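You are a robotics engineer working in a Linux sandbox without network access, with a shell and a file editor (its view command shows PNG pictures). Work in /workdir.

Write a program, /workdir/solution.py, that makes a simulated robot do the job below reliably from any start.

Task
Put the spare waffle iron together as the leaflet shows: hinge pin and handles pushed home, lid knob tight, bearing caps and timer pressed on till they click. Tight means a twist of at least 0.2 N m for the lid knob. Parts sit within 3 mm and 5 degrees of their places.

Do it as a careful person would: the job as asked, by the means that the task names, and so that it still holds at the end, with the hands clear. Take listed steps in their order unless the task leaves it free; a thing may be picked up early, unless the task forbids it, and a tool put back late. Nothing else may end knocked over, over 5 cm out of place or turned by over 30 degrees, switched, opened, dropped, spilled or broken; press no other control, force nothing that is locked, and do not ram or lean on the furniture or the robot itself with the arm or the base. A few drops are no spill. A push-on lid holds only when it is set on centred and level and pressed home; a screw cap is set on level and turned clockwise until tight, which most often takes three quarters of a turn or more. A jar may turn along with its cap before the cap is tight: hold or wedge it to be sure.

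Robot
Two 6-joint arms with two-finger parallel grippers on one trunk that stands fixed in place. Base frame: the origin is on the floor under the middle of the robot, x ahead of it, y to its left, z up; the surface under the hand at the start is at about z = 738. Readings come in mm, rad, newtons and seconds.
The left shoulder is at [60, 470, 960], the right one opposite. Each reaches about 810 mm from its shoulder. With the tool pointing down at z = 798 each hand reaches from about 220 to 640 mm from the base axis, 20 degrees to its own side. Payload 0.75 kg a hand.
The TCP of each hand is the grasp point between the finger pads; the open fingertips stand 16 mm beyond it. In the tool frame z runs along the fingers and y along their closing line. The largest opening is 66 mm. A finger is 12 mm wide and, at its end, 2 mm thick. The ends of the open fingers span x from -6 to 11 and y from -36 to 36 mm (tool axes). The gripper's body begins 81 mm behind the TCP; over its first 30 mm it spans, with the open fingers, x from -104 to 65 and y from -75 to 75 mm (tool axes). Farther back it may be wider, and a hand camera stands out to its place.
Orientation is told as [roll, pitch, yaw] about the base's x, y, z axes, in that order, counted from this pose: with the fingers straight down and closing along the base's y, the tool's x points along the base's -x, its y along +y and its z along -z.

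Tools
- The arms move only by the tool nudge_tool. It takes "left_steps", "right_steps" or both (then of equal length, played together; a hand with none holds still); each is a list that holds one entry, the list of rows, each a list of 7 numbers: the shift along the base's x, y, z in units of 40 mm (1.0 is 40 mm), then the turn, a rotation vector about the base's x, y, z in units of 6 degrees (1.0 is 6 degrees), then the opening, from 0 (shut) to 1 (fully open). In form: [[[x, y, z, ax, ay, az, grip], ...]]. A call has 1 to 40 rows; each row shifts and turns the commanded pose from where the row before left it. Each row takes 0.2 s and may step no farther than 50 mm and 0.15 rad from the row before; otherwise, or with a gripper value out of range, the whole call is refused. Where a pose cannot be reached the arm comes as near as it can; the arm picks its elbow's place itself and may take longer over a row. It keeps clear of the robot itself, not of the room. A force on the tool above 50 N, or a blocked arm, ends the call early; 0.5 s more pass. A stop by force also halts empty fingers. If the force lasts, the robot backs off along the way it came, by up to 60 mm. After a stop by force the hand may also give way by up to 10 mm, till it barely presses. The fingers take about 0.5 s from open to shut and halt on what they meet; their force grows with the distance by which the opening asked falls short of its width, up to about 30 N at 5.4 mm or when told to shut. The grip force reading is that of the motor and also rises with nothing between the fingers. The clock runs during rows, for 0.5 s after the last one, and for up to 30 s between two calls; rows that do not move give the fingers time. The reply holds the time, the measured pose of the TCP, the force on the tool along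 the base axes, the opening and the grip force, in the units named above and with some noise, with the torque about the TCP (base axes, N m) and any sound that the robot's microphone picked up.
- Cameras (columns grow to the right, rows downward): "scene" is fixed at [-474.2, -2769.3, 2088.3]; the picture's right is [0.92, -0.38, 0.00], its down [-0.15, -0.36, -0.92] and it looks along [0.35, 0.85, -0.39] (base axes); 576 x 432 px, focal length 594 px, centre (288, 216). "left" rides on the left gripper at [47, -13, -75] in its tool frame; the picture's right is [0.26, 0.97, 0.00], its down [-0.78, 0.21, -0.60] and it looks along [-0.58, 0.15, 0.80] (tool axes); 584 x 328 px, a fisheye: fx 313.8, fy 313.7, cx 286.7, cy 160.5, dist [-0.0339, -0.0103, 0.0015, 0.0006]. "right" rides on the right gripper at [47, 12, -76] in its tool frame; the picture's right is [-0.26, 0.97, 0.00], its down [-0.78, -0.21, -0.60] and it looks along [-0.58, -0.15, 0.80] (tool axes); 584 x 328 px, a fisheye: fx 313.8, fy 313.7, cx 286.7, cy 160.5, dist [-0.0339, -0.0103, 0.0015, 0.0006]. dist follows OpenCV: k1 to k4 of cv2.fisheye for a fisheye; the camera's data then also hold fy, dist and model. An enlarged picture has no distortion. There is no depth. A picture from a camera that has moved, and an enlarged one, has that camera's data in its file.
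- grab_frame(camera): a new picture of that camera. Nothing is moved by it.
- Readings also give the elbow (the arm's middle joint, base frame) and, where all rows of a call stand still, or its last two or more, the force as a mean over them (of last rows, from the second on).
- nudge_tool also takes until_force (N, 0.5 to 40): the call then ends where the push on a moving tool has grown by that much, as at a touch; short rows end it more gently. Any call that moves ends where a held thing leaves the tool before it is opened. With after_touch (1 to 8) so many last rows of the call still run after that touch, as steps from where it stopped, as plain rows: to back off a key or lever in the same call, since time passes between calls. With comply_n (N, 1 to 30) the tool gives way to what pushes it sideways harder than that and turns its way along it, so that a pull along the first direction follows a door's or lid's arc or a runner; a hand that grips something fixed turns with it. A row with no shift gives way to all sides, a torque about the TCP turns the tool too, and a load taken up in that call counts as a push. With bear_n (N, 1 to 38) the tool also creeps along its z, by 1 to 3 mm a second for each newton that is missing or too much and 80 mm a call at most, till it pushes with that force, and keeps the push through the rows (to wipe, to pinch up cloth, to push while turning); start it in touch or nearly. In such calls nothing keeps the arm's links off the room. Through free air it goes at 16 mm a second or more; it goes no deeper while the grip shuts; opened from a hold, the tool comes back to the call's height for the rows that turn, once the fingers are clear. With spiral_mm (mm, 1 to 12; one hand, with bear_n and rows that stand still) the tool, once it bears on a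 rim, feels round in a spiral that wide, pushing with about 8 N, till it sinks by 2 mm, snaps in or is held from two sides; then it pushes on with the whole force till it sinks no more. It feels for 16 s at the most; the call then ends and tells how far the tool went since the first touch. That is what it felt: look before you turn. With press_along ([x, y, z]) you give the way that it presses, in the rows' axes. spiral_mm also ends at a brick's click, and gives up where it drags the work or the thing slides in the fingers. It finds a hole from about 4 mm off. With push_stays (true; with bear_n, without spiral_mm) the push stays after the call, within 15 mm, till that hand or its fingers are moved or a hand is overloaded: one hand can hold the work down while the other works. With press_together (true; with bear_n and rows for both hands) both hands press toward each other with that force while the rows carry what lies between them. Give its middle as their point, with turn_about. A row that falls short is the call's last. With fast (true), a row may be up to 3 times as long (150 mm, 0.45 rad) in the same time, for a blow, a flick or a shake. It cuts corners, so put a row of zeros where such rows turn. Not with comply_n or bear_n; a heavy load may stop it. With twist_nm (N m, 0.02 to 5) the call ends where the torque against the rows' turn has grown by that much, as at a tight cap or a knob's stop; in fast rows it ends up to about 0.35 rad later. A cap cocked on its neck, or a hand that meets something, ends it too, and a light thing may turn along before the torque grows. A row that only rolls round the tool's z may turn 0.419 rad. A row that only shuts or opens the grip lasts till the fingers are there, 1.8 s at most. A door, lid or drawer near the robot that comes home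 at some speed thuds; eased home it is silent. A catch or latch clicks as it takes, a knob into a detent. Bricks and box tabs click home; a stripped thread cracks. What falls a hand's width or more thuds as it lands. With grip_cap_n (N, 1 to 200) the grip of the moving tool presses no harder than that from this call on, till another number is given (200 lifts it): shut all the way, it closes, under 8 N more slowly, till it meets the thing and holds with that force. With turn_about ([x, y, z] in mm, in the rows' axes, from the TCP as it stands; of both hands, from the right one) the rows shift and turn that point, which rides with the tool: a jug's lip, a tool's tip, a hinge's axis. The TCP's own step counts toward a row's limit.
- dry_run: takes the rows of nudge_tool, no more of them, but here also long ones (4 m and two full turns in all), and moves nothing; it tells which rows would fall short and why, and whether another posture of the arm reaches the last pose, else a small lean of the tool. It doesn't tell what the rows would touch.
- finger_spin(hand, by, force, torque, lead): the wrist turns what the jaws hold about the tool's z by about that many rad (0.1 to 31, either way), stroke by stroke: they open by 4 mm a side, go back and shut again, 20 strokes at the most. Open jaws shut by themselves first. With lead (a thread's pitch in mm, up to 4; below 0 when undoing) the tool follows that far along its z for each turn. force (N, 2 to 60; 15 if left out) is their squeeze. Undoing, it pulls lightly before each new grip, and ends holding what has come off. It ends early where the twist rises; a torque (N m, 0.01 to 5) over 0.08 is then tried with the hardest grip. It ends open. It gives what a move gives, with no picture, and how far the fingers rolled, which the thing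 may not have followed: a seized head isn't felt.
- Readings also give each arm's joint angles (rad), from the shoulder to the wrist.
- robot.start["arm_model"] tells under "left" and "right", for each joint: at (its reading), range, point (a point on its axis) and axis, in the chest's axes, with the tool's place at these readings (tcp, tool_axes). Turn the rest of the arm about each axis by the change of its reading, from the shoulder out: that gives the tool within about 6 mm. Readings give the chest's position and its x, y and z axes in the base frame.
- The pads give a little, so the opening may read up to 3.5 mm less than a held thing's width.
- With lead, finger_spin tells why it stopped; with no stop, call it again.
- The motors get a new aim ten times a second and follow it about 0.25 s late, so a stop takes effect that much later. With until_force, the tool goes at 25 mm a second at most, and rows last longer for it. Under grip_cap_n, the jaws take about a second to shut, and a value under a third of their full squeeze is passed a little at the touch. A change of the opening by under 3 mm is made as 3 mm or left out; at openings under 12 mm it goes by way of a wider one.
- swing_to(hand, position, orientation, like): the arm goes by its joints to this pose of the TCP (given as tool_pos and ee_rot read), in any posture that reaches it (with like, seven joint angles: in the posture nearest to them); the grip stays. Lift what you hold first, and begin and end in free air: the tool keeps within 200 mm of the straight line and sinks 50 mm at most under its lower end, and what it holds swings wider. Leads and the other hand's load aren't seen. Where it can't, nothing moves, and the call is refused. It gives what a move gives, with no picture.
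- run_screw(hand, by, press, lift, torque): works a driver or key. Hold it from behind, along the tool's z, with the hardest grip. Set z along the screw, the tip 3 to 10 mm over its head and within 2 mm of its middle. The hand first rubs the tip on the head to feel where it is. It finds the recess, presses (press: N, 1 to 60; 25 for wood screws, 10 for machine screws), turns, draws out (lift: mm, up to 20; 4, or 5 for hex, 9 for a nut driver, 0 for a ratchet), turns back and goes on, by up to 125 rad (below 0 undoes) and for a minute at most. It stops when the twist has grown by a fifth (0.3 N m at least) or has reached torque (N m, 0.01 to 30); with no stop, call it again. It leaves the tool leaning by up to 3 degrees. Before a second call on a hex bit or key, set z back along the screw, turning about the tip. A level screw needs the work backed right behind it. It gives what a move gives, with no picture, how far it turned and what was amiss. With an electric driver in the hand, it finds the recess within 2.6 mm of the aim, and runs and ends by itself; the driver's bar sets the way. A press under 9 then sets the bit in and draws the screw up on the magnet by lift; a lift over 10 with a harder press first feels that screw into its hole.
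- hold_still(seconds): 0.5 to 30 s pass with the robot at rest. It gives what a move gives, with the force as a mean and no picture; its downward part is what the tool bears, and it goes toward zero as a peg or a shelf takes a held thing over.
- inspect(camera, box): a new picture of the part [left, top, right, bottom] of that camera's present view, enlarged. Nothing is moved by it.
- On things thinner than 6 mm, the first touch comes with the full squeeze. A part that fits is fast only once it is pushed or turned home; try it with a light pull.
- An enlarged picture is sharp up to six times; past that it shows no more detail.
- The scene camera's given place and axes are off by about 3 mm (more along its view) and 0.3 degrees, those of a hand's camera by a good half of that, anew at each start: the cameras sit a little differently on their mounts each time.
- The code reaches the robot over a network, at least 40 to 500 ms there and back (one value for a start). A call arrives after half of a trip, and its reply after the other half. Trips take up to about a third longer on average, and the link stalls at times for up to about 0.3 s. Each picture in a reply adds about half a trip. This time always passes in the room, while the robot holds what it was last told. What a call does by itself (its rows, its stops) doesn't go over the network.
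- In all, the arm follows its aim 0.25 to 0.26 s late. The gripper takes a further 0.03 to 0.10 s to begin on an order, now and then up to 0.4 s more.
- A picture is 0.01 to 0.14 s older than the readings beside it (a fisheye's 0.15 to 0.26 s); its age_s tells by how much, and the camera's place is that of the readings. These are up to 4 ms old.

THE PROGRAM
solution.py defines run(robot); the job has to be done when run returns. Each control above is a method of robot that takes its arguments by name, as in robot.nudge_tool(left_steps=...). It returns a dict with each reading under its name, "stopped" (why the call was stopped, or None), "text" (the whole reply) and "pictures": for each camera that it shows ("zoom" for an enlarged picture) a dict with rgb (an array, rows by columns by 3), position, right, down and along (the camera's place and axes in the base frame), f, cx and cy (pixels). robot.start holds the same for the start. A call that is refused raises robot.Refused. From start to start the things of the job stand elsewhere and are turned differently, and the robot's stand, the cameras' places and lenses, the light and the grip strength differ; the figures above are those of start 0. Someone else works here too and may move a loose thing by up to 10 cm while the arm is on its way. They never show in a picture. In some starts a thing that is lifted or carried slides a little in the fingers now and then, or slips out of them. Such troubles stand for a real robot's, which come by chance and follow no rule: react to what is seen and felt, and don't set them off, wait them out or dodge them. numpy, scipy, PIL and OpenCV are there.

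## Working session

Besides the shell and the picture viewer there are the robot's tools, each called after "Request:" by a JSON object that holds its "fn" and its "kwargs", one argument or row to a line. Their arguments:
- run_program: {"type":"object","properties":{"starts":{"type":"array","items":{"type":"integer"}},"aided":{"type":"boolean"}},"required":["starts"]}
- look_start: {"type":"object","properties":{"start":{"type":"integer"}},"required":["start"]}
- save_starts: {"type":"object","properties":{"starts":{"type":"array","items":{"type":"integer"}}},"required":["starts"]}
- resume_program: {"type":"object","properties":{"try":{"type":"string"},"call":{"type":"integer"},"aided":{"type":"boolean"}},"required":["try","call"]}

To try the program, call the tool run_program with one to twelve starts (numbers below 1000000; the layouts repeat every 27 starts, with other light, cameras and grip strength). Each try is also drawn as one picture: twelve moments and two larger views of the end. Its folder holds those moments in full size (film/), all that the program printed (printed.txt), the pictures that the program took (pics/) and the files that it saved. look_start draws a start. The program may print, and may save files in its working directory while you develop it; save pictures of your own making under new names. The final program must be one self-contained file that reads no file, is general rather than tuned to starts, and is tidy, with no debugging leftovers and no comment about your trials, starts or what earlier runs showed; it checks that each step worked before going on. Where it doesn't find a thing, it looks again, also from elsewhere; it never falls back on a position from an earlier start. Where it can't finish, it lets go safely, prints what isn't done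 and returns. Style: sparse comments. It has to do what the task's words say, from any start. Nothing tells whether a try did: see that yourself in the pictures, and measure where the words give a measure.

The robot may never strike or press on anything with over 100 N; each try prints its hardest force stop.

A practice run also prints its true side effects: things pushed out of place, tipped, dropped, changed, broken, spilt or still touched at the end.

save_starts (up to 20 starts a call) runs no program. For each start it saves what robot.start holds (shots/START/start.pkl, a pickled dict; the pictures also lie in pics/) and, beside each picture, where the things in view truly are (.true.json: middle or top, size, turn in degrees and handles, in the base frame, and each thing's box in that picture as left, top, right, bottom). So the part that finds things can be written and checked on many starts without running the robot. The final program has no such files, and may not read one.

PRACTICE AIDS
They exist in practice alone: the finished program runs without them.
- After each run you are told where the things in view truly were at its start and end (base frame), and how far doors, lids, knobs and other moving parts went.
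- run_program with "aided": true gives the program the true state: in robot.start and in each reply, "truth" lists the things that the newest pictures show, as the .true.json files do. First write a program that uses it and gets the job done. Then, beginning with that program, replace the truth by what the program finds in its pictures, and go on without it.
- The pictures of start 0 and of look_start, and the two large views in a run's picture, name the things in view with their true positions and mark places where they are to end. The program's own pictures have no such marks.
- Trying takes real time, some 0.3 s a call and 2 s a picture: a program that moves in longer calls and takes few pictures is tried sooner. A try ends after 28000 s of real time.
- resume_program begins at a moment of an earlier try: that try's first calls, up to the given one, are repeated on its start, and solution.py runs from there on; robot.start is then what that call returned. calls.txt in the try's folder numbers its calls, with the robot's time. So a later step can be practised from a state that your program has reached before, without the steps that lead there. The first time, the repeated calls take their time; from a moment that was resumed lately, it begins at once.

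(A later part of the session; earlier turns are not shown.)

```bash
cd /workdir && cat mk.sh && wc -l src/*.py && ls runs | tail -15 && grep -n "REPORT\|TROUBLE\|DONE\|done=" runs/051_start41/out.txt | tail -60 | cut -c1-220
```

```text
#!/bin/bash
# usage: mk.sh extra files...
cat src/[a-z]_*.py "$@" > solution.py && python -m py_compile solution.py && wc -l solution.py
   218 src/a_core.py
   182 src/b_shape.py
   113 src/c_edge.py
   171 src/d_parts.py
    59 src/dev_kin.py
   177 src/dev_log.py
    82 src/dev_min.py
   170 src/e_belief.py
   227 src/f_arm.py
   153 src/g_find.py
   351 src/h_world.py
   317 src/i_survey.py
   354 src/j_hands.py
   306 src/k_table.py
   277 src/l_fit.py
   267 src/l_pair.py
   416 src/m_job.py
  3840 total
049_start8
050_start25
051_start27
051_start30
051_start31
051_start32
051_start35
051_start36
051_start37
051_start38
051_start39
051_start40
051_start41
051_start42
tmp
712:   REPORT c649 bearing cap vs seat (-0.0 -0.4 1.6 | 0.2 -0.4 -0.3) truth [321.0, -277.0, 859.0] z[841.0, 877.0] yaw -100.0 tilt 0
727:#### attempt done=6 handle c667 t1288 cpu138
808:   REPORT c734 handle vs seat (61.4 -0.0 0.4 | 0.1 0.2 -0.1) truth [301.0, -408.0, 861.0] z[850.0, 871.0] yaw -99.0 tilt 1
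828:   REPORT c747 handle vs seat (31.6 -0.3 0.9 | -0.0 0.5 0.0) truth [305.0, -380.0, 861.0] z[850.0, 872.0] yaw -99.0 tilt 1
842:   REPORT c753 handle vs seat (28.4 0.0 0.4 | -0.2 0.6 -0.0) truth [306.0, -378.0, 861.0] z[850.0, 871.0] yaw -99.0 tilt 1
865:   REPORT c769 handle vs seat (0.8 0.2 0.1 | -0.2 0.1 -0.0) truth [311.0, -350.0, 861.0] z[851.0, 871.0] yaw -99.0 tilt 0
875:   REPORT c775 handle vs seat (2.8 0.3 0.2 | -0.2 0.3 0.1) truth [310.0, -350.0, 861.0] z[851.0, 871.0] yaw -99.0 tilt 0
891:   REPORT c794 handle vs seat (0.8 0.3 -0.5 | -0.4 0.2 -0.0) truth [311.0, -347.0, 861.0] z[851.0, 871.0] yaw -99.0 tilt 0
892:#### attempt done=7 eared grid c794 t1479 cpu150
955:   REPORT c855 eared grid vs seat (-0.3 -0.8 6.4 | 0.1 0.0 -0.0) truth [345.0, -128.0, 865.0] z[852.0, 878.0] yaw -99.0 tilt 0
970:   REPORT c865 eared grid vs seat (0.8 -0.1 -0.9 | -0.7 0.0 -0.2) truth [346.0, -129.0, 858.0] z[845.0, 871.0] yaw -99.0 tilt 0
981:   REPORT c868 eared grid vs seat (0.9 -0.1 -0.9 | -0.6 0.1 -0.2) truth [346.0, -129.0, 858.0] z[845.0, 871.0] yaw -99.0 tilt 0
993:   REPORT c875 eared grid vs seat (0.3 0.1 -0.4 | -0.4 0.0 -0.1) truth [346.0, -129.0, 858.0] z[845.0, 870.0] yaw -99.0 tilt 0
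994:#### attempt done=8 bossed grid c875 t1637 cpu173
1025:   REPORT c907 bossed grid vs seat (-1.6 0.3 0.3 | -0.0 0.1 0.1) truth [345.0, -126.0, 893.0] z[864.0, 922.0] yaw -34.0 tilt 0
1038:   REPORT c920 bossed grid vs seat (-1.2 0.6 0.7 | -0.1 0.2 -0.0) truth [346.0, -127.0, 893.0] z[864.0, 922.0] yaw -34.0 tilt 0
1048:   REPORT c924 bossed grid vs seat (-0.8 -0.5 0.2 | 0.0 -0.2 -0.0) truth [345.0, -128.0, 893.0] z[864.0, 922.0] yaw -34.0 tilt 0
1060:   REPORT c930 bossed grid vs seat (0.7 -0.0 0.3 | -0.1 -0.2 0.1) truth [346.0, -129.0, 893.0] z[864.0, 922.0] yaw -34.0 tilt 0
1071:   REPORT c936 bossed grid vs seat (1.3 0.2 -0.2 | -0.0 -0.1 0.1) truth [347.0, -129.0, 893.0] z[864.0, 922.0] yaw -34.0 tilt 0
1072:#### attempt done=9 lid c936 t1761 cpu181
1107:   REPORT c964 lid vs seat (-0.8 2.0 10.9 | 0.1 0.3 0.8) truth [339.0, -190.0, 905.0] z[881.0, 929.0] yaw -99.0 tilt 0
1122:   REPORT c972 lid vs seat (-0.2 0.1 -0.3 | -0.1 0.2 0.0) truth [336.0, -190.0, 894.0] z[871.0, 917.0] yaw -99.0 tilt 0
1134:   REPORT c978 lid vs seat (-0.7 -1.2 -0.2 | -0.4 -0.0 -0.5) truth [336.0, -190.0, 894.0] z[871.0, 917.0] yaw -99.0 tilt 0
1135:   REPORT c978 lid vs seat (0.1 -0.1 -0.2 | -0.4 -0.0 0.0) truth [336.0, -190.0, 894.0] z[871.0, 917.0] yaw -99.0 tilt 0
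1136:#### attempt done=10 hinge pin c978 t1838 cpu187
1216:   REPORT c1036 hinge pin vs seat (-0.2 -33.6 -1.3 | -2.3 -1.4 -1.4) truth [320.0, -6.0, 881.0] z[870.0, 892.0] yaw -100.0 tilt 1
1240:   REPORT c1047 hinge pin vs seat (1.1 -10.7 -1.4 | -2.0 -1.6 -0.4) truth [342.0, -11.0, 881.0] z[870.0, 892.0] yaw -99.0 tilt 2
1264:   REPORT c1057 hinge pin vs seat (0.2 0.0 0.1 | -1.5 -0.9 -0.1) truth [353.0, -13.0, 881.0] z[870.0, 892.0] yaw -99.0 tilt 3
1280:   REPORT c1063 hinge pin vs seat (0.7 -0.6 -1.2 | -2.4 -2.8 -0.5) truth [352.0, -13.0, 881.0] z[870.0, 892.0] yaw -100.0 tilt 3
1281:#### attempt done=11 lid knob c1063 t1994 cpu201
1311:   REPORT c1093 lid knob vs seat (0.5 0.3 4.8 | -0.1 -0.2 0.0) truth [347.0, -130.0, 922.0] z[911.0, 932.0] yaw -158.0 tilt 1
1318:   REPORT c1099 lid knob vs seat (0.2 0.3 4.7 | -0.1 -0.5 0.2) truth [347.0, -130.0, 922.0] z[911.0, 932.0] yaw -157.0 tilt 0
1328:   REPORT c1111 lid knob vs seat (0.1 0.4 3.7 | -0.1 -0.4 0.5) truth [347.0, -129.0, 921.0] z[910.0, 931.0] yaw -95.0 tilt 0
1335:   REPORT c1117 lid knob vs seat (-0.2 0.2 3.1 | 0.0 -0.5 0.8) truth [344.0, -131.0, 920.0] z[909.0, 930.0] yaw -32.0 tilt 0
1342:   REPORT c1122 lid knob vs seat (-0.3 0.2 1.9 | -0.5 -0.4 0.9) truth [344.0, -131.0, 919.0] z[908.0, 929.0] yaw 30.0 tilt 0
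1349:   REPORT c1131 lid knob vs seat (-0.3 0.3 0.9 | -0.5 -0.4 1.4) truth [344.0, -131.0, 917.0] z[907.0, 928.0] yaw 93.0 tilt 0
1358:   REPORT c1145 lid knob vs seat (-0.3 0.3 -0.1 | -0.6 -0.4 1.4) truth [344.0, -130.0, 917.0] z[906.0, 927.0] yaw 179.0 tilt 0
1364:   REPORT c1150 lid knob vs seat (-0.0 -0.0 -0.4 | -0.6 -0.4 1.5) truth [344.0, -130.0, 917.0] z[906.0, 927.0] yaw 179.0 tilt 0
1365:#### attempt done=12 timer c1150 t2202 cpu211
1605:   REPORT c1395 timer vs seat (0.3 0.1 5.9 | 0.2 0.1 -0.4) truth [335.0, -187.0, 923.0] z[912.0, 934.0] yaw -100.0 tilt 1
1620:   REPORT c1402 timer vs seat (0.4 0.1 6.2 | 0.0 0.1 -0.3) truth [335.0, -187.0, 923.0] z[913.0, 934.0] yaw -100.0 tilt 1
1636:   REPORT c1410 timer vs seat (0.4 0.1 4.6 | 0.3 0.1 -0.1) truth [335.0, -187.0, 922.0] z[911.0, 932.0] yaw -100.0 tilt 1
1649:   REPORT c1416 timer vs seat (0.1 0.2 4.7 | 1.0 0.2 0.2) truth [335.0, -187.0, 922.0] z[911.0, 932.0] yaw -100.0 tilt 1
1670:#### attempt done=13 handle c1438 t2604 cpu229
1723:   REPORT c1472 handle vs seat (40.7 -0.4 0.4 | -0.1 0.1 -0.6) truth [302.0, -387.0, 892.0] z[882.0, 903.0] yaw -100.0 tilt 1
1747:   REPORT c1487 handle vs seat (23.3 0.6 -0.2 | 0.3 0.1 -0.2) truth [307.0, -369.0, 893.0] z[882.0, 903.0] yaw -100.0 tilt 1
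1765:   REPORT c1495 handle vs seat (19.5 0.4 -0.3 | 0.2 1.0 -0.3) truth [308.0, -365.0, 893.0] z[882.0, 903.0] yaw -100.0 tilt 1
1784:   REPORT c1504 handle vs seat (-0.7 0.3 0.2 | -0.3 -0.3 0.0) truth [310.0, -346.0, 893.0] z[883.0, 904.0] yaw -99.0 tilt 1
1801:   REPORT c1510 handle vs seat (-0.0 0.2 -0.0 | 0.1 0.2 -0.1) truth [310.0, -346.0, 893.0] z[883.0, 903.0] yaw -99.0 tilt 0
1802:#### attempt done=14 frame c1510 t2711 cpu237
1817:   REPORT c1513 handle vs seat (0.1 1.0 -1.1 | 0.1 0.2 0.2) truth [310.0, -347.0, 861.0] z[851.0, 871.0] yaw -99.0 tilt 0
1818:#### attempt done=14 frame c1513 t2715 cpu238
1833:   REPORT c1516 handle vs seat (0.3 0.2 0.1 | -0.2 -0.6 -0.1) truth [310.0, -346.0, 893.0] z[883.0, 903.0] yaw -99.0 tilt 0
1834:#### attempt done=14 frame c1516 t2719 cpu239
1844:   REPORT c1519 lid vs seat (-1.0 -0.1 -0.2 | 0.1 0.2 0.1) truth [336.0, -189.0, 894.0] z[871.0, 917.0] yaw -99.0 tilt 0
1862:   REPORT c1532 lid vs seat (-0.7 -0.2 -0.2 | 0.1 0.1 -0.2) truth [336.0, -189.0, 894.0] z[871.0, 917.0] yaw -100.0 tilt 0
1863:#### attempt done=14 frame c1532 t2749 cpu242
1876:   REPORT c1535 hinge pin vs seat (5.1 -0.2 1.5 | -0.4 -30.6 1.1) truth [351.0, -11.0, 881.0] z[867.0, 895.0] yaw -99.0 tilt 22
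1900:   REPORT c1551 hinge pin vs seat (1.2 -0.5 0.1 | -0.3 -6.3 0.4) truth [352.0, -12.0, 881.0] z[869.0, 893.0] yaw -99.0 tilt 8
1926:   REPORT c1569 hinge pin vs seat (-0.2 0.1 -0.0 | 2.9 1.2 -0.4) truth [352.0, -12.0, 881.0] z[870.0, 892.0] yaw -99.0 tilt 1
```

```bash
cd /workdir && cat src/m_job.py
```

```text
# ---------------------------------------------------------------- the leaflet's steps

ORDER = (PAN, BLOCK, BLOCK, HOUSING, CAP, CAP, HANDLE, EARED, BOSSED, LID, PIN, KNOB, TIMER, HANDLE)
ROLL, TIGHT, TIGHT_AT_LEAST = 2.6, 0.5, 0.36
CAP_PRESSES = presses_on((0, 0, 36.2), EY, 26) + presses_on((0, 0, 36.2), EX, 16)
TIMER_PRESSES = presses_on((0, 0, 19.5), EX, 30)
PIN_PLAY = seen_from(pose(10 * EZ), spread(0.5, 2.0, 0.6, 1.5, 8, 1.0))


class Job(Pair):
    done = 0

    def steps(self):
        frame, housing, lid = self.frame, self.housing, self.lid
        handle = lambda base, z: Seat(HANDLE, base, flat(221, 0, z), 66, -EX, (-37, 0, 10))
        return [(self.fit_pan, Seat(PAN, frame, flat(0, 0, 18), 5)),
                *[(self.fit_block, Seat(BLOCK, frame, flat(x, 0, 92), 12)) for x in (-150, 150)],
                (self.fit_housing, Seat(HOUSING, frame, flat(1, 0, 106), 12)),
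                *[(self.fit_clip, Seat(CAP, frame, flat(x, 0, 104), 28, short=4)) for x in (-150, 150)],
                (self.fit_handle, handle(housing, 10)),
                (self.fit_eared, Seat(EARED, housing, flat(0, 0, 4), 22, short=7)),
                (self.fit_bossed, Seat(BOSSED, housing, flat(0, 0, 23), 6)),
                (self.fit_lid, Seat(LID, housing, flat(0, 0, 30), 15, mouth=(-116, 0, -8))),
                (self.fit_pin, Seat(PIN, housing, flat(-116, -13, 30), 60, EY, (0, 45, 10))),
                (self.fit_knob, Seat(KNOB, lid, flat(0, 0, 35), 15.6, short=5)),
                (self.fit_clip, Seat(TIMER, lid, flat(57.75, 0, 36), 10, short=3.5)),
                (self.fit_handle, handle(lid, 12))]

    def plug_in(self, seat, arms, grips=None):
        self.install(seat, arms, lambda arm: self.enter(arm, seat) and self.slide_in(arm, seat), grips)

    def lay_on(self, seat, arms, within):
        def go_in(arm):
            self.advance(arm, lambda: seat.tool(), -EZ, 5.0, 2.0, step=3.0)
            self.true_up(arm, seat, within)
            return seat.out() < 4
        self.install(seat, arms, go_in)

    def insist(self, seat, *limits):
        if not self.sits(seat, *limits):
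            seat.part.fitted = False
            raise Trouble(f"the {seat.kind.name} does not sit in its place")

    def fit_pan(self, seat):
        self.lay_on(seat, [self.right], 1.2)
        self.insist(seat, 1.5, 2.4, 3)

    def fit_block(self, seat):
        self.plug_in(seat, self.arms[::-1])
        self.insist(seat, 2.5)

    def fit_housing(self, seat):
        if not seat.part.fitted:
            self.stage_housing(seat)
            self.bring_by_both(seat, self.left)
            self.release_by_both(seat.part, seat.base, seat.local)
        self.review(seat)
        self.insist(seat, 2.5)

    def fit_clip(self, seat):
        clicks = self.clicks
        self.plug_in(seat, self.arms[::-1])
        self.insist(seat, 6.5)
        self.press(self.arms, seat, CAP_PRESSES if seat.kind is CAP else TIMER_PRESSES, 38.0)
        if self.clicks == clicks:
            self.review(seat)
            self.insist(seat, 4, 2.5, 5)
            if not (self.tries and self.holds_fast(seat)):
                raise Trouble(f"the {seat.kind.name} has not clicked")

    def push_home(self, seat, face):
        for _ in range(2):
            if seat.out() > 1.0:
                self.poke(self.right, seat, face)
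        if not self.sits(seat, 1.8, 4, 45):
            raise Trouble(f"the {seat.kind.name} is not home")

    def fit_handle(self, seat):
        go_in = lambda arm: self.enter(arm, seat) and (self.slide_in(arm, seat, 2) or seat.out() < 25)
        self.install(seat, [self.right], go_in, [g for g in every_grip(HANDLE) if g.T[0, 0] > 0])
        self.push_home(seat, vec(37, 0, 12))

    def fit_eared(self, seat):
        """Both hands bring the grid into the housing; then the right one sways its ears into the notches."""
        part, arm = seat.part, self.right
        if not part.fitted:
            self.stage_eared(seat)
            self.bring_by_both(seat, arm)
            self.leave(self.left)
            try:
                self.sway_in(arm, seat)
            finally:
                self.release_by_both(part, seat.base, seat.local)
        self.review(seat)
        self.insist(seat, 2.0, 2.8, 1.8)

    def sway_in(self, arm, seat):
        part, held = seat.part, inv(seat.part.local)
        ear = apply(held, PAD)
        arm.borne /= 2
        for k in range(4):
            self.advance(arm, lambda: seat.pose() @ held, -EZ, 4.0, 2.0, step=3.0)
            self.study(arm, seat, 1.5)
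            self.report(seat)
            if seat.holds(1.8, 4, 1.8):
                return self.true_up(arm, seat, 1.3)
            self.play(arm, [seat.pose(-1) @ pose(ear + 2.5 * np.sin(a / 3) * EX, rz((1.5 + k) * DEG * np.sin(a)))
                            @ pose(-ear) @ held for a in np.arange(1, 37) * np.pi / 6], -2 * EZ)

    def reach_across(self, arm, seat):
        """The arm cannot raise the grid so far out: it lifts it near the shoulder, then goes only outward and down."""
        part, bearing = seat.part, lambda v: np.arctan2(v[1], v[0])
        grips = [Grip(26 * EZ, -u, rot(u * lean * DEG) @ -EZ, 22, abs(lean - 30 + 3 * self.tries) / 15, play=10)
                 for u in around(15) for lean in (20, 30, 40, 50)]
        self.rest(self.other(arm))
        self.take(arm, part, self.handiest([arm], part, grips)[1])
        outward = unit((seat.pose()[:3, 3] - shoulder(arm.hand)) * (1, 1, 0))
        seat.local = seat.local @ flat(0, 0, 0, bearing(outward) - bearing(seat.tool()[:3, 2]))

        def at(short, out, tip):
            edge = seat.pose(6)[:3, 3] - 87 * outward
            return pose(edge + out * EZ - short * outward, rot(tip * np.cross(outward, EZ))) @ shifted(seat.tool(), -edge)

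        down = lambda tip: shifted(at(2, 0, tip), apply(at(2, 0, 0), PAD) - apply(at(2, 0, tip), PAD))
        bent = lambda T: arm.joints(T) is not None and arm.joints(T)[2] > 0.8
        tip = next((a for a in np.arange(0, 31, 2) * DEG if bent(at(14, 45, a)) and bent(down(a))), None)
        near = next((T for T in (at(short, 65, 0) for short in range(14, 300, 10))
                     if bent(T) and arm.effort(arm.joints(T), arm.borne) < EASE - 0.3), None)
        if tip is None or near is None:
            raise Trouble(f"the {arm.hand} hand does not reach")
        self.travel(arm, near)
        self.glide(arm, at(14, 45, tip), 12)
        arm.touching = seat.base
        try:
            self.watch(self.other(arm), seat.spot())
            self.study(arm, seat, 1.0)
        finally:
            self.glide(arm, at(4, 8, tip), 4)
            self.advance(arm, lambda: at(3, 0, tip), -EZ, 3.0, step=3.0)
            self.advance(arm, lambda: down(tip), unit((down(tip) - at(2, 9, tip))[:3, 3]), 6.0, 2.0, step=3.0)
            self.release(arm, seat)

    def nudge(self, arm, seat, within):
        """Slides a part that lies loose on its seat to the middle of it."""
        part = seat.part
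        _, grip = self.handiest([arm], part, every_grip(part.kind))
        self.reach_for(arm, part, grip)
        self.grasp(arm, part, grip)
        part.fitted, arm.borne, arm.borne_at = False, part.kind.weight, PAD
        try:
            self.watch(self.other(arm), seat.spot())
            self.true_up(arm, seat, within)
        finally:
            self.release(arm, seat)

    def fit_bossed(self, seat):
        if seat.part.parent is self.table and seat.part.centre()[1] > 0:
            self.reach_across(self.left, seat)
        else:
            self.lay_on(seat, [self.right], 1.0)
        for within in (1.0, 1.6):
            if not seat.holds(1.8, within, 2.5):
                self.nudge(self.right, seat, 0.9)
        self.insist(seat, 1.8, 2.5, 2.5)

    def fit_lid(self, seat):
        """The lid goes over the grid's stud first, then its knuckle is swayed in between the lugs."""
        x, y = apply(inv(self.housing.pose()), self.of_kind(BOSSED)[0].pose()[:3, 3])[:2]
        stud = Seat(LID, self.housing, flat(x, y, 30, y / 116), 25, mouth=seat.mouth, short=19, over=55)
        stud.part = self.lid

        def go_in(arm):
            if not self.enter(arm, stud):
                return False
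            self.play(arm, [stud.pose(19 - k / 4) @ flat(0, 0, 0, 2.5 * DEG * np.sin(k * np.pi / 4))
                            @ inv(self.lid.local) for k in range(1, 37)])
            self.study(arm, seat, 2.0)
            self.report(seat)
            if apply(inv(seat.pose()) @ self.lid.pose(), (-116, 0, 0))[2] > 15:
                return False
            self.advance(arm, lambda: seat.tool(), -EZ, 6.0, 2.0, step=3.0)
            self.true_up(arm, seat, 0.9, (48, 0, 0))
            return seat.out() < 3
        self.install(stud, [self.right], go_in, [g for g in every_grip(LID) if g.T[0, 0] > 0])
        self.report(seat)
        self.insist(seat, 2.0, 4.0, 3)

    def fit_pin(self, seat):
        self.plug_in(seat, [self.right], [g for g in every_grip(PIN) if g.T[1, 0] < 0])
        self.push_home(seat, vec(0, -45, 10))

    def pin_roll(self, seat):
        """The pin rolls freely in its bore; measures how far its square head is from level."""
        pin = seat.part
        self.look_over(self.right, pin)
        self.unsettle()
        view = self.picture(self.right, pin.centre(), PIN.field)
        self.measure_work(view, pin)

        def try_roll(angle):
            pin.put(seat.base, seat.local @ pose(10 * EZ, ry(angle)) @ pose(-10 * EZ), PIN_PLAY)
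            return self.expect(view, pin).best(self.belief.dice).worth()

        try_roll(max(np.arange(-40, 41, 10) * DEG, key=try_roll))
        self.review(seat)
        return wrap(rotvec((inv(seat.pose()) @ pin.pose())[:3, :3])[1], np.pi / 2)

    def level_pin(self, seat):
        """Two fingertips lay the head level; a head that stands on edge is first stroked down at one side."""
        for _ in range(6):
            roll = self.pin_roll(seat)
            if abs(roll) > 2.5 * DEG:
                seat.part.put(seat.base, seat.local, spread(0.3, 0.3, 0.3, 0.3, 0.3, 0.3))
                self.press([self.right], seat, presses_on((0, -28, 20), EX, 6) if abs(roll) < 25 * DEG
                           else presses_on((np.sign(roll) * 3.8, -34, 6), EX, 30), 2.0)
            elif seat.out() > 1.3:
                self.poke(self.right, seat, vec(0, -45, 10))
            else:
                return
        raise Trouble("the hinge pin does not lie home and level")

    def roll(self, arm, q, start, end, step=0.14, **how):
        """Turns the wrist alone; the other joints stay at q."""
        angles = np.linspace(start, end, int(abs(end - start) / step) + 2)[1:]
        return self.send({arm: arm.rows([np.r_[q[:5], a] for a in angles]) + arm.still(2)}, **how)

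    def stroke(self, arm, seat, sense):
        """Grips the knob and turns it once as far as the wrist goes; True if it has become tight."""
        self.set_grip(arm, 44)
        self.roll(arm, arm.q, arm.q[5], -sense * ROLL)
        axis = lambda: apply(seat.pose(), (0, 0, 14)) + seat.aside()
        self.settle(arm, lambda: pose(axis() + PAD[2] * EZ, rz(yaw_of(arm.pose() @ pose(R=DOWN))) @ DOWN), 0.7, 3)
        q = arm.q
        self.set_grip(arm, 0)
        if arm.width < 22:
            raise Trouble("the fingers missed the lid knob")
        if self.roll(arm, q, q[5], sense * ROLL, **({"twist_nm": 0.25} if sense > 0 else {})):
            return False
        twists = [0.0]
        for aim in np.arange(arm.q[5], min(arm.q[5] + 0.8, ROLL + 0.35), 3 * DEG):
            self.roll(arm, q, aim, aim + 3 * DEG, 0.03)
            twists.append(abs(self.reply[arm.hand + "_moment"][2]))
            if min(twists[-2:]) > TIGHT:
                break
        self.roll(arm, q, arm.q[5], arm.q[5])
        return np.mean(twists[-3:]) > TIGHT_AT_LEAST

    def turn_knob(self, seat, senses):
        """Makes strokes till the knob is tight; False if they run out first."""
        arm, knob, tight = self.right, seat.part, False
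        _, grip = self.handiest([arm], knob, spin_grips())
        self.reach_for(arm, knob, grip)
        self.watch(self.left, knob.centre())
        for sense in senses:
            tight = self.stroke(arm, seat, sense)
            self.unsettle(0.5)
            knob.loosen(spread(0.5, 0.5, 1.5, 1, 1, 0.1))
            for view in self.pictures([self.left], knob.centre(), 200):
                self.measure_work(view)
            self.report(seat)
            if tight:
                break
        self.draw_back(arm, 46)
        self.review(seat)
        return tight

    def fit_knob(self, seat):
        if not seat.part.fitted:
            stud = apply(inv(self.lid.pose()), self.of_kind(BOSSED)[0].pose()[:3, 3])
            seat.local = flat(*np.clip(stud[:2], -0.8, 0.8), 35)
            self.plug_in(seat, [self.right], spin_grips())
            self.insist(seat, 9)
        if not self.turn_knob(seat, [1] * 9):
            raise Trouble("the lid knob does not get tight")
        if not seat.holds(2.0):
            self.turn_knob(seat, [-1] * 3)
            raise Trouble("the lid knob binds before it is down")

    def centre_lid(self, seat, handle):
        """The lid can swing a little on its pin; its handle is brought over the middle of the frame."""
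        arm, lid, stem = self.right, self.lid, vec(165, 0, 22)
        astray = lambda: apply(inv(self.frame.pose()), handle.centre())[1]
        for within in (1.0, 1.2, 1.5, 2.0, 2.5):
            _, grip = self.handiest([arm], lid, grips_at(stem, EY, 14.2, play=9))
            self.make_way(arm, lid.pose() @ grip.T @ pose(-55 * EZ))
            self.unsettle()
            for view in self.pictures(self.arms[::-1], apply(lid.pose(), stem), 300):
                self.measure_work(view)
            self.report(seat)
            if abs(astray()) < within:
                return
            square = lid.local @ flat(-60, 0, 0, -astray() / 281) @ flat(60, 0, 0)
            self.reach_for(arm, lid, grip)
            self.set_grip(arm, 0)
            aside = apply(inv(self.housing.pose() @ square @ grip.T) @ arm.pose(), PAD)[1] * arm.pose()[:3, 1]
            goal = shifted(arm.pose(), -aside)
            self.advance(arm, lambda: goal, -unit(aside), 3.0, near=0.2, step=1.5)
            self.relax(arm)
            lid.put(self.housing, square, spread(0.7, 1.0, 0.3, 0.2, 0.2, 0.5))
            self.draw_back(arm, grip.opening)
        if not self.sits(seat, 2.0, 2.5, 1.5):
            raise Trouble("the lid does not lie square on the housing")

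    def free_hands(self):
        for arm in self.arms:
            part = arm.held
            if part is not None and not arm.has_hold():
                arm.held, arm.borne = None, 0.0
                part.put(self.table, self.laid_like(part, UPRIGHT), np.zeros((6, 6)))
                self.lose(part)
                self.dropped.append(part.kind)
            if arm.held is None and arm.touching is not None:
                self.relax(arm)
                self.draw_back(arm, arm.width + 16)
        for arm in self.arms:
            if arm.held is not None:
                self.put_back(arm)
            arm.grip = 1.0

    def attempt(self, action, most):
        for self.tries in range(most):
            try:
                if self.tries:
                    self.free_hands()
                if self.tries and self.frame.fitted:
                    self.find_work()
                if self.lost:
                    self.survey()
                return action()
            except (Trouble, self.robot.Refused, np.linalg.LinAlgError) as trouble:
                self.troubled(trouble)
                if self.tries == most - 1 or isinstance(trouble, Missing):
                    raise

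    def troubled(self, trouble):
        pass

    def do_step(self, step, seat):
        if seat.part is None or not seat.part.fitted:
            hand = min(SIDE, key=lambda hand: outreach(hand, seat.pose()))
            seat.part = min((p for p in self.of_kind(seat.kind) if not p.fitted), key=lambda p: outreach(hand, p.pose()))
        part = seat.part
        if self.tries and part.kind in (PAN, BOSSED, LID) and part.parent is self.table:
            self.clear_spot(self.way_in(part))
        if self.tries in (2, 4) and part.kind in SMALL and part.parent is self.table:
            self.find_anew(part)
        try:
            step(seat)
        except Trouble:
            arm = part.parent
            if arm in self.arms and not arm.has_hold() and np.linalg.norm((seat.pose() - part.pose())[:2, 3]) < (
                    25 if seat.local_way[2] else seat.depth - 10):
                self.release(arm, seat)
            raise

    def recheck(self, step, seat):
        """Does a step again if its part has worked loose since."""
        if seat.part.fitted:
            self.look_over(min(self.arms, key=lambda arm: outreach(arm.hand, seat.pose())), seat.part)
            seat.part.loosen(spread(*0.3 + 1.5 * np.abs(seat.local_way), 1, 1, 1))
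            self.review(seat)
        if not (seat.part.fitted and seat.holds(1.3, 3, 4)):
            self.do_step(step, seat)

    def recheck_pin(self, seat):
        if not seat.part.fitted:
            self.do_step(self.fit_pin, seat)
        self.level_pin(seat)

    def assemble(self, steps):
        self.frame.fitted = True
        for step, seat in steps:
            self.attempt(lambda: self.do_step(step, seat), 6)
            self.done += 1

    def check_over(self, steps):
        for step, seat in steps:
            if seat.kind is HANDLE or self.pops and seat.kind in (CAP, TIMER):
                self.attempt(lambda: self.recheck(step, seat), 3)
        last = {seat.kind: seat for _, seat in steps}
        self.attempt(lambda: self.centre_lid(last[LID], last[HANDLE].part), 3)
        self.attempt(lambda: self.recheck_pin(last[PIN]), 2)

    def work(self):
        for arm in self.arms:
            self.rest(arm)
        for arm in self.arms[::-1]:
            self.calibrate_mount(arm)
            self.get_bearings(arm)
            self.rest(arm)
        self.survey()
        self.plan_table()
        self.attempt(self.prepare, 8)
        steps = self.steps()
        self.assemble(steps)
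        self.check_over(steps)

    def stand_back(self):
        for action in (self.free_hands, self.free_hands, lambda: self.rest(self.left), lambda: self.rest(self.right)):
            try:
                action()
            except (Trouble, self.robot.Refused) as trouble:
                print(f"While clearing the hands: {trouble}.")


def run(robot):
    job = Job(robot)
    try:
        job.work()
        print("The waffle iron is assembled.")
    except (Trouble, robot.Refused, np.linalg.LinAlgError) as trouble:
        print(f"Stopped: {trouble}. Not done: {', '.join(k.name for k in ORDER[job.done:]) or 'the last check'}.")
    finally:
        job.stand_back()
```

```bash
cd /workdir && cat tmp/jd.py; python tmp/jd.py 051 | grep -A3 start41; ls runs/051_start41; tail -30 runs/051_start41/printed.txt | cut -c1-250; sed -n 1365,1400p runs/051_start41/out.txt | cut -c1-200
```

```text
import sys,re,glob,numpy as np
def load(d):
    rows=[]
    for l in open(d+'/out.txt'):
        m=re.match(r'JUDGE (.{14}) \[(.*)\] yaw (\S+) height (\S+)(?: tilt (\S+))?',l)
        if m: rows.append([m[1].strip(),np.array(m[2].split(),float),float(m[3]),int(m[5] or 0)])
    rows=rows[:14]
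    if len(rows)<14: return None
    X=[0,-150,150,41,-150,150,221,0,0,62,-116,0,58,221]
    a=(rows[2][1][1]+rows[5][1][1]-rows[1][1][1]-rows[4][1][1])/600
    o=sum(rows[k][1] for k in (1,2,4,5))/5*(1,1,0)
    for r,x in zip(rows,X): r[1]=r[1]-o-(0,a*x,0)
    return rows
print(' '*12,'pan        housing    lowH       eared      bossed     lid        pin        knob       timer      upH')
for d in sorted(sum([glob.glob('runs/%s_*'%r) for r in sys.argv[1:]],[])):
    rows=load(d)
    if rows: print('%-12s'%d[5:], ' '.join('%4.1f %4.1f '%tuple(rows[k][1][:2]) for k in (0,3,6,7,8,9,10,11,12,13)), max([(max(abs(r[2]),r[3]),r[0]) for r in rows]))
051_start41  -1.6 -0.5  -2.0 -1.5  -1.6 -3.9  -2.7  0.4  -2.5 -0.6  -3.1 -2.5  -2.1  1.2  -2.5 -0.6  -2.4 -2.1  -2.3 -6.0  (1.0, 'timer')
051_start42  -1.0 -0.1  -0.9  0.5  -0.2  0.1  -2.1  0.8  -2.1  0.8  -1.3  0.3  -1.2 -1.2  -2.1  0.8  -0.5 -0.0  -1.2  0.0  (1, 'hinge pin')
calls.txt
film
film.png
moves.pkl
out.txt
pics
printed.txt
solution.py
state_s0_365.pkl
state_s10_978.pkl
state_s11_1063.pkl
state_s12_1150.pkl
state_s13_1438.pkl
state_s14_1510.pkl
state_s14_1513.pkl
state_s14_1516.pkl
state_s14_1532.pkl
state_s1_405.pkl
state_s2_442.pkl
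state_s3_477.pkl
state_s4_544.pkl
state_s5_601.pkl
state_s6_667.pkl
state_s7_794.pkl
state_s8_875.pkl
state_s9_936.pkl
state_table_104.pkl
v0006.jpg
v0008.jpg
v0010.jpg
v0012.jpg
v0014.jpg
v0016.jpg
v0019.jpg
v0021.jpg
v0023.jpg
v0025.jpg
v0027.jpg
v0029.jpg
v0033.jpg
v0034.jpg
v0035.jpg
v0036.jpg
v0037.jpg
v0038.jpg
v0039.jpg
v0040.jpg
v0042.jpg
v0043.jpg
v0044.jpg
v0045.jpg
v0046.jpg
v0047.jpg
v0048.jpg
v0049.jpg
v0051.jpg
v0052.jpg
v0054.jpg
v0055.jpg
v0056.jpg
v0057.jpg
v0058.jpg
v0059.jpg
v0060.jpg
v0061.jpg
v0062.jpg
v0064.jpg
v0065.jpg
v0066.jpg
v0067.jpg
v0069.jpg
v0070.jpg
v0072.jpg
v0074.jpg
v0076.jpg
v0078.jpg
v0079.jpg
v0081.jpg
v0082.jpg
v0085.jpg
v0087.jpg
v0089.jpg
v0091.jpg
v0094.jpg
v0095.jpg
v0098.jpg
v0099.jpg
v0102.jpg
v0103.jpg
v0106.jpg
v0113.jpg
v0115.jpg
v0125.jpg
v0127.jpg
v0137.jpg
v0139.jpg
v0150.jpg
v0152.jpg
v0159.jpg
v0162.jpg
v0173.jpg
v0175.jpg
v0182.jpg
v0185.jpg
v0197.jpg
v0199.jpg
v0207.jpg
v0210.jpg
v0222.jpg
v0225.jpg
v0233.jpg
v0236.jpg
v0246.jpg
v0248.jpg
v0256.jpg
v0259.jpg
v0268.jpg
v0270.jpg
v0280.jpg
v0282.jpg
v0291.jpg
v0293.jpg
v0300.jpg
v0302.jpg
v0311.jpg
v0313.jpg
v0327.jpg
v0329.jpg
v0331.jpg
v0333.jpg
v0335.jpg
v0337.jpg
v0339.jpg
v0345.jpg
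v0347.jpg
v0356.jpg
v0358.jpg
v0360.jpg
v0365.jpg
v0368.jpg
v0378.jpg
v0384.jpg
v0385.jpg
v0389.jpg
v0390.jpg
v0398.jpg
v0399.jpg
v0404.jpg
v0405.jpg
v0407.jpg
v0415.jpg
v0419.jpg
v0420.jpg
v0423.jpg
v0424.jpg
v0435.jpg
v0436.jpg
v0441.jpg
v0442.jpg
v0444.jpg
v0453.jpg
v0456.jpg
v0457.jpg
v0461.jpg
v0462.jpg
v0470.jpg
v0471.jpg
v0476.jpg
v0477.jpg
v0479.jpg
v0486.jpg
v0488.jpg
v0498.jpg
v0500.jpg
v0506.jpg
v0514.jpg
v0515.jpg
v0518.jpg
v0519.jpg
v0521.jpg
v0522.jpg
v0524.jpg
v0525.jpg
v0533.jpg
v0534.jpg
v0543.jpg
v0544.jpg
v0546.jpg
v0554.jpg
v0559.jpg
v0560.jpg
v0562.jpg
v0563.jpg
v0573.jpg
v0574.jpg
v0579.jpg
v0580.jpg
v0583.jpg
v0603.jpg
v0611.jpg
v0614.jpg
v0615.jpg
v0619.jpg
v0620.jpg
v0628.jpg
v0629.jpg
v0642.jpg
v0643.jpg
v0648.jpg
v0649.jpg
v0651.jpg
v0669.jpg
v0677.jpg
v0679.jpg
v0691.jpg
v0693.jpg
v0700.jpg
v0703.jpg
v0704.jpg
v0709.jpg
v0710.jpg
v0720.jpg
v0721.jpg
v0733.jpg
v0734.jpg
v0746.jpg
v0747.jpg
v0752.jpg
v0753.jpg
v0768.jpg
v0769.jpg
v0774.jpg
v0775.jpg
v0777.jpg
v0793.jpg
v0794.jpg
v0796.jpg
v0815.jpg
v0818.jpg
v0828.jpg
v0835.jpg
v0836.jpg
v0839.jpg
v0840.jpg
v0842.jpg
v0843.jpg
v0845.jpg
v0846.jpg
v0854.jpg
v0855.jpg
v0864.jpg
v0865.jpg
v0867.jpg
v0868.jpg
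v0874.jpg
v0875.jpg
v0879.jpg
v0887.jpg
v0891.jpg
v0892.jpg
v0906.jpg
v0907.jpg
v0910.jpg
v0919.jpg
v0920.jpg
v0923.jpg
v0924.jpg
v0929.jpg
v0930.jpg
v0935.jpg
v0936.jpg
v0938.jpg
v0946.jpg
v0950.jpg
v0951.jpg
v0956.jpg
v0957.jpg
v0963.jpg
v0964.jpg
v0971.jpg
v0972.jpg
v0977.jpg
v0978.jpg
v0980.jpg
v0988.jpg
v0990.jpg
v1002.jpg
v1004.jpg
v1012.jpg
v1017.jpg
v1018.jpg
v1020.jpg
v1021.jpg
v1035.jpg
v1036.jpg
v1046.jpg
v1047.jpg
v1056.jpg
v1057.jpg
v1062.jpg
v1063.jpg
v1066.jpg
v1075.jpg
v1079.jpg
v1080.jpg
v1084.jpg
v1085.jpg
v1092.jpg
v1093.jpg
v1098.jpg
v1099.jpg
v1101.jpg
v1111.jpg
v1117.jpg
v1122.jpg
v1131.jpg
v1145.jpg
v1149.jpg
v1150.jpg
v1152.jpg
v1159.jpg
v1164.jpg
v1165.jpg
v1169.jpg
v1170.jpg
v1177.jpg
v1178.jpg
v1212.jpg
v1213.jpg
v1245.jpg
v1246.jpg
v1280.jpg
v1281.jpg
v1290.jpg
v1291.jpg
v1293.jpg
v1294.jpg
v1304.jpg
v1305.jpg
v1341.jpg
v1342.jpg
v1379.jpg
v1380.jpg
v1394.jpg
v1395.jpg
v1401.jpg
v1402.jpg
v1409.jpg
v1410.jpg
v1415.jpg
v1416.jpg
v1419.jpg
v1440.jpg
v1447.jpg
v1450.jpg
v1451.jpg
v1454.jpg
v1455.jpg
v1471.jpg
v1472.jpg
v1486.jpg
v1487.jpg
v1494.jpg
v1495.jpg
v1503.jpg
v1504.jpg
v1509.jpg
v1510.jpg
v1512.jpg
v1513.jpg
v1515.jpg
v1516.jpg
v1519.jpg
v1521.jpg
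v1532.jpg
v1534.jpg
v1535.jpg
v1537.jpg
v1550.jpg
v1551.jpg
v1553.jpg
v1568.jpg
v1569.jpg
#### attempt done=12 timer c1150 t2202 cpu211
## saved s12 1150
== take timer right c1150 r 494 tilt 0 slant 0
    v1152 r timer         ok  m0.77 n196 s 1.9 d(-0.4 0.1 0.4 | 0.0 -0.0 0.1) err [-4.15 -4.62  2.13] -0.7
      adv c1156 r F0.0 left -0.1 off (0.4 -0.1 -0.1 | -0.1 -0.1 -0.0) w52.1 f[-1.  0.  4.] dq[ 0.   0.8  0.4  0.2 -0.3 -0.3]
    v1159 r timer         ok  m0.78 n224 s 2.0 d(-0.4 -0.0 0.7 | 0.9 1.5 -0.0) err [-3.97 -3.51  2.33] -0.4
   held w35.1 (0.6 -0.2 -0.7 | -0.8 1.8 -0.0)
    v1164 r timer         ok  m0.81 n233 s 2.4 d(0.1 0.2 -0.0 | 0.5 -2.2 0.2) err [ 0.14 -0.89  3.9 ] 0.3
    v1164 r lid           ok  m0.82 n208 s 3.8 d(0.8 0.2 -0.2 | -0.0 0.2 -0.0) err [ 0.13 -1.44  2.28] 0.0
    v1164 r handle        ok  m0.85 n 46 s 3.8 d(-1.1 -0.4 -0.4 | -0.2 0.4 0.5) err [-1.1  -1.64  1.75] -0.1
    v1164 r frame         ok  m0.89 n 25 s 0.3 d(0.1 -0.2 -0.0 | -0.0 0.0 -0.1) err [ 0.21 -0.69  2.02] 0.1
    v1165 l timer         ok  m0.71 n265 s 4.9 d(-0.0 -1.0 -0.8 | -1.0 0.6 -0.2) err [-0.23 -0.72  3.5 ] 0.2
    v1165 l lid           ok  m0.82 n256 s 0.6 d(-0.2 0.2 0.2 | 0.1 0.0 -0.0) err [ 0.12 -1.35  2.28] -0.0
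    v1165 l lid knob      ok  m0.84 n109 s 0.3 d(-0.1 0.2 0.1 | 0.0 -0.3 0.0) err [ 0.36 -1.36  1.95] 0.0
    v1165 l bearing cap   ok  m0.85 n102 s 0.7 d(-0.1 -0.3 0.1 | -0.2 -0.2 0.5) err [-0.88 -1.5   1.23] 0.1
    v1165 l handle        ok  m0.89 n 28 s 0.1 d(-0.1 -0.0 0.0 | -0.1 0.0 -0.0) err [-1.16 -1.51  1.78] -0.1
    v1169 r timer         ok  m0.81 n233 s 2.1 d(-0.1 0.2 0.4 | 0.4 -0.6 0.1) err [ 0.26 -0.94  2.03] -0.1
    v1169 r lid           ok  m0.86 n201 s 2.3 d(0.1 0.0 0.0 | -0.0 0.1 0.0) err [ 0.14 -1.38  2.24] 0.0
    v1169 r handle        ok  m0.86 n 74 s 1.5 d(-0.2 0.1 -0.3 | -0.1 0.2 0.2) err [-1.12 -1.44  1.64] -0.1
    v1169 r bearing cap   ok  m0.87 n 25 s 0.5 d(-0.1 -0.1 -0.0 | -0.1 -0.0 -0.1) err [-0.81 -1.56  1.14] 0.0
    v1170 l timer         ok  m0.75 n262 s 0.7 d(0.1 -0.1 -0.2 | -0.0 0.3 -0.0) err [ 0.11 -1.02  1.97] -0.2
    v1170 l lid           ok  m0.80 n245 s 1.4 d(-0.3 0.0 0.2 | 0.0 0.0 -0.0) err [ 0.15 -1.29  2.27] -0.0
    v1170 l lid knob      ok  m0.82 n106 s 0.2 d(-0.1 0.1 0.1 | -0.1 -0.2 0.0) err [ 0.39 -1.34  1.9 ] -0.0
    v1170 l bearing cap   ok  m0.84 n100 s 0.4 d(0.0 -0.1 0.0 | 0.0 -0.1 0.1) err [-0.82 -1.5   1.16] 0.1
    v1170 l handle        ok  m0.89 n 28 s 0.0 d(-0.0 -0.0 0.0 | -0.0 0.0 -0.0) err [-1.15 -1.37  1.65] -0.1
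    v1170 l frame         ok  m0.85 n 20 s 2.0 d(-0.4 -0.1 -0.1 | 0.0 0.0 -0.1) err [ 0.16 -0.51  1.98] 0.1
      adv c1172 r F0.0 left 5.2 off (0.1 -0.5 5.2 | 0.1 0.0 -0.0) w35.1 f[-1.  0.  4.] dq[ 0.2  0.8  0.1 -0.4  0.2  0.3]
      adv c1173 r F0.0 left 4.2 off (-0.0 -0.3 4.2 | 0.3 -0.3 -0.1) w35.1 f[1. 1. 7.] dq[ 0.1  1.1  0.1 -0.3  0.2  0.2]
      adv c1174 r F2.0 left 4.1 off (-0.0 -0.3 4.1 | 0.3 -0.3 -0.1) w35.1 f[-3. -4.  4.] dq[ 0.1  1.3 -0.4 -0.3  0.5  0.1]
    v1177 r timer         ok  m0.81 n233 s 0.3 d(-0.1 0.2 0.5 | 0.3 -0.5 -0.0) err [ 0.3  -0.62  3.73] 0.0
    v1177 r lid           ok  m0.87 n199 s 1.4 d(1.1 -0.1 0.1 | -0.1 0.1 0.1) err [-0.05 -2.12  2.34] 0.0
    v1177 r handle        ok  m0.85 n 75 s 0.2 d(0.1 0.1 0.0 | -0.1 0.1 0.2) err [-1.11 -2.17  1.75] 0.1
    v1177 r bearing cap   ok  m0.86 n 28 s 0.5 d(-0.2 -0.0 0.1 | -0.1 0.0 -0.1) err [-0.86 -2.29  1.26] 0.1
    v1178 l timer         ok  m0.76 n263 s 2.1 d(0.0 -0.1 -0.8 | -0.0 0.5 -0.1) err [ 0.2  -0.66  2.96] -0.0
    v1178 l lid           ok  m0.80 n219 s 3.1 d(-0.7 0.1 0.1 | 0.1 0.0 -0.1) err [ 0.19 -1.67  2.34] -0.0
    v1178 l lid knob      ok  m0.81 n105 s 0.5 d(-0.2 0.3 0.0 | -0.1 -0.2 0.0) err [ 0.44 -1.6   1.94] -0.0
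```

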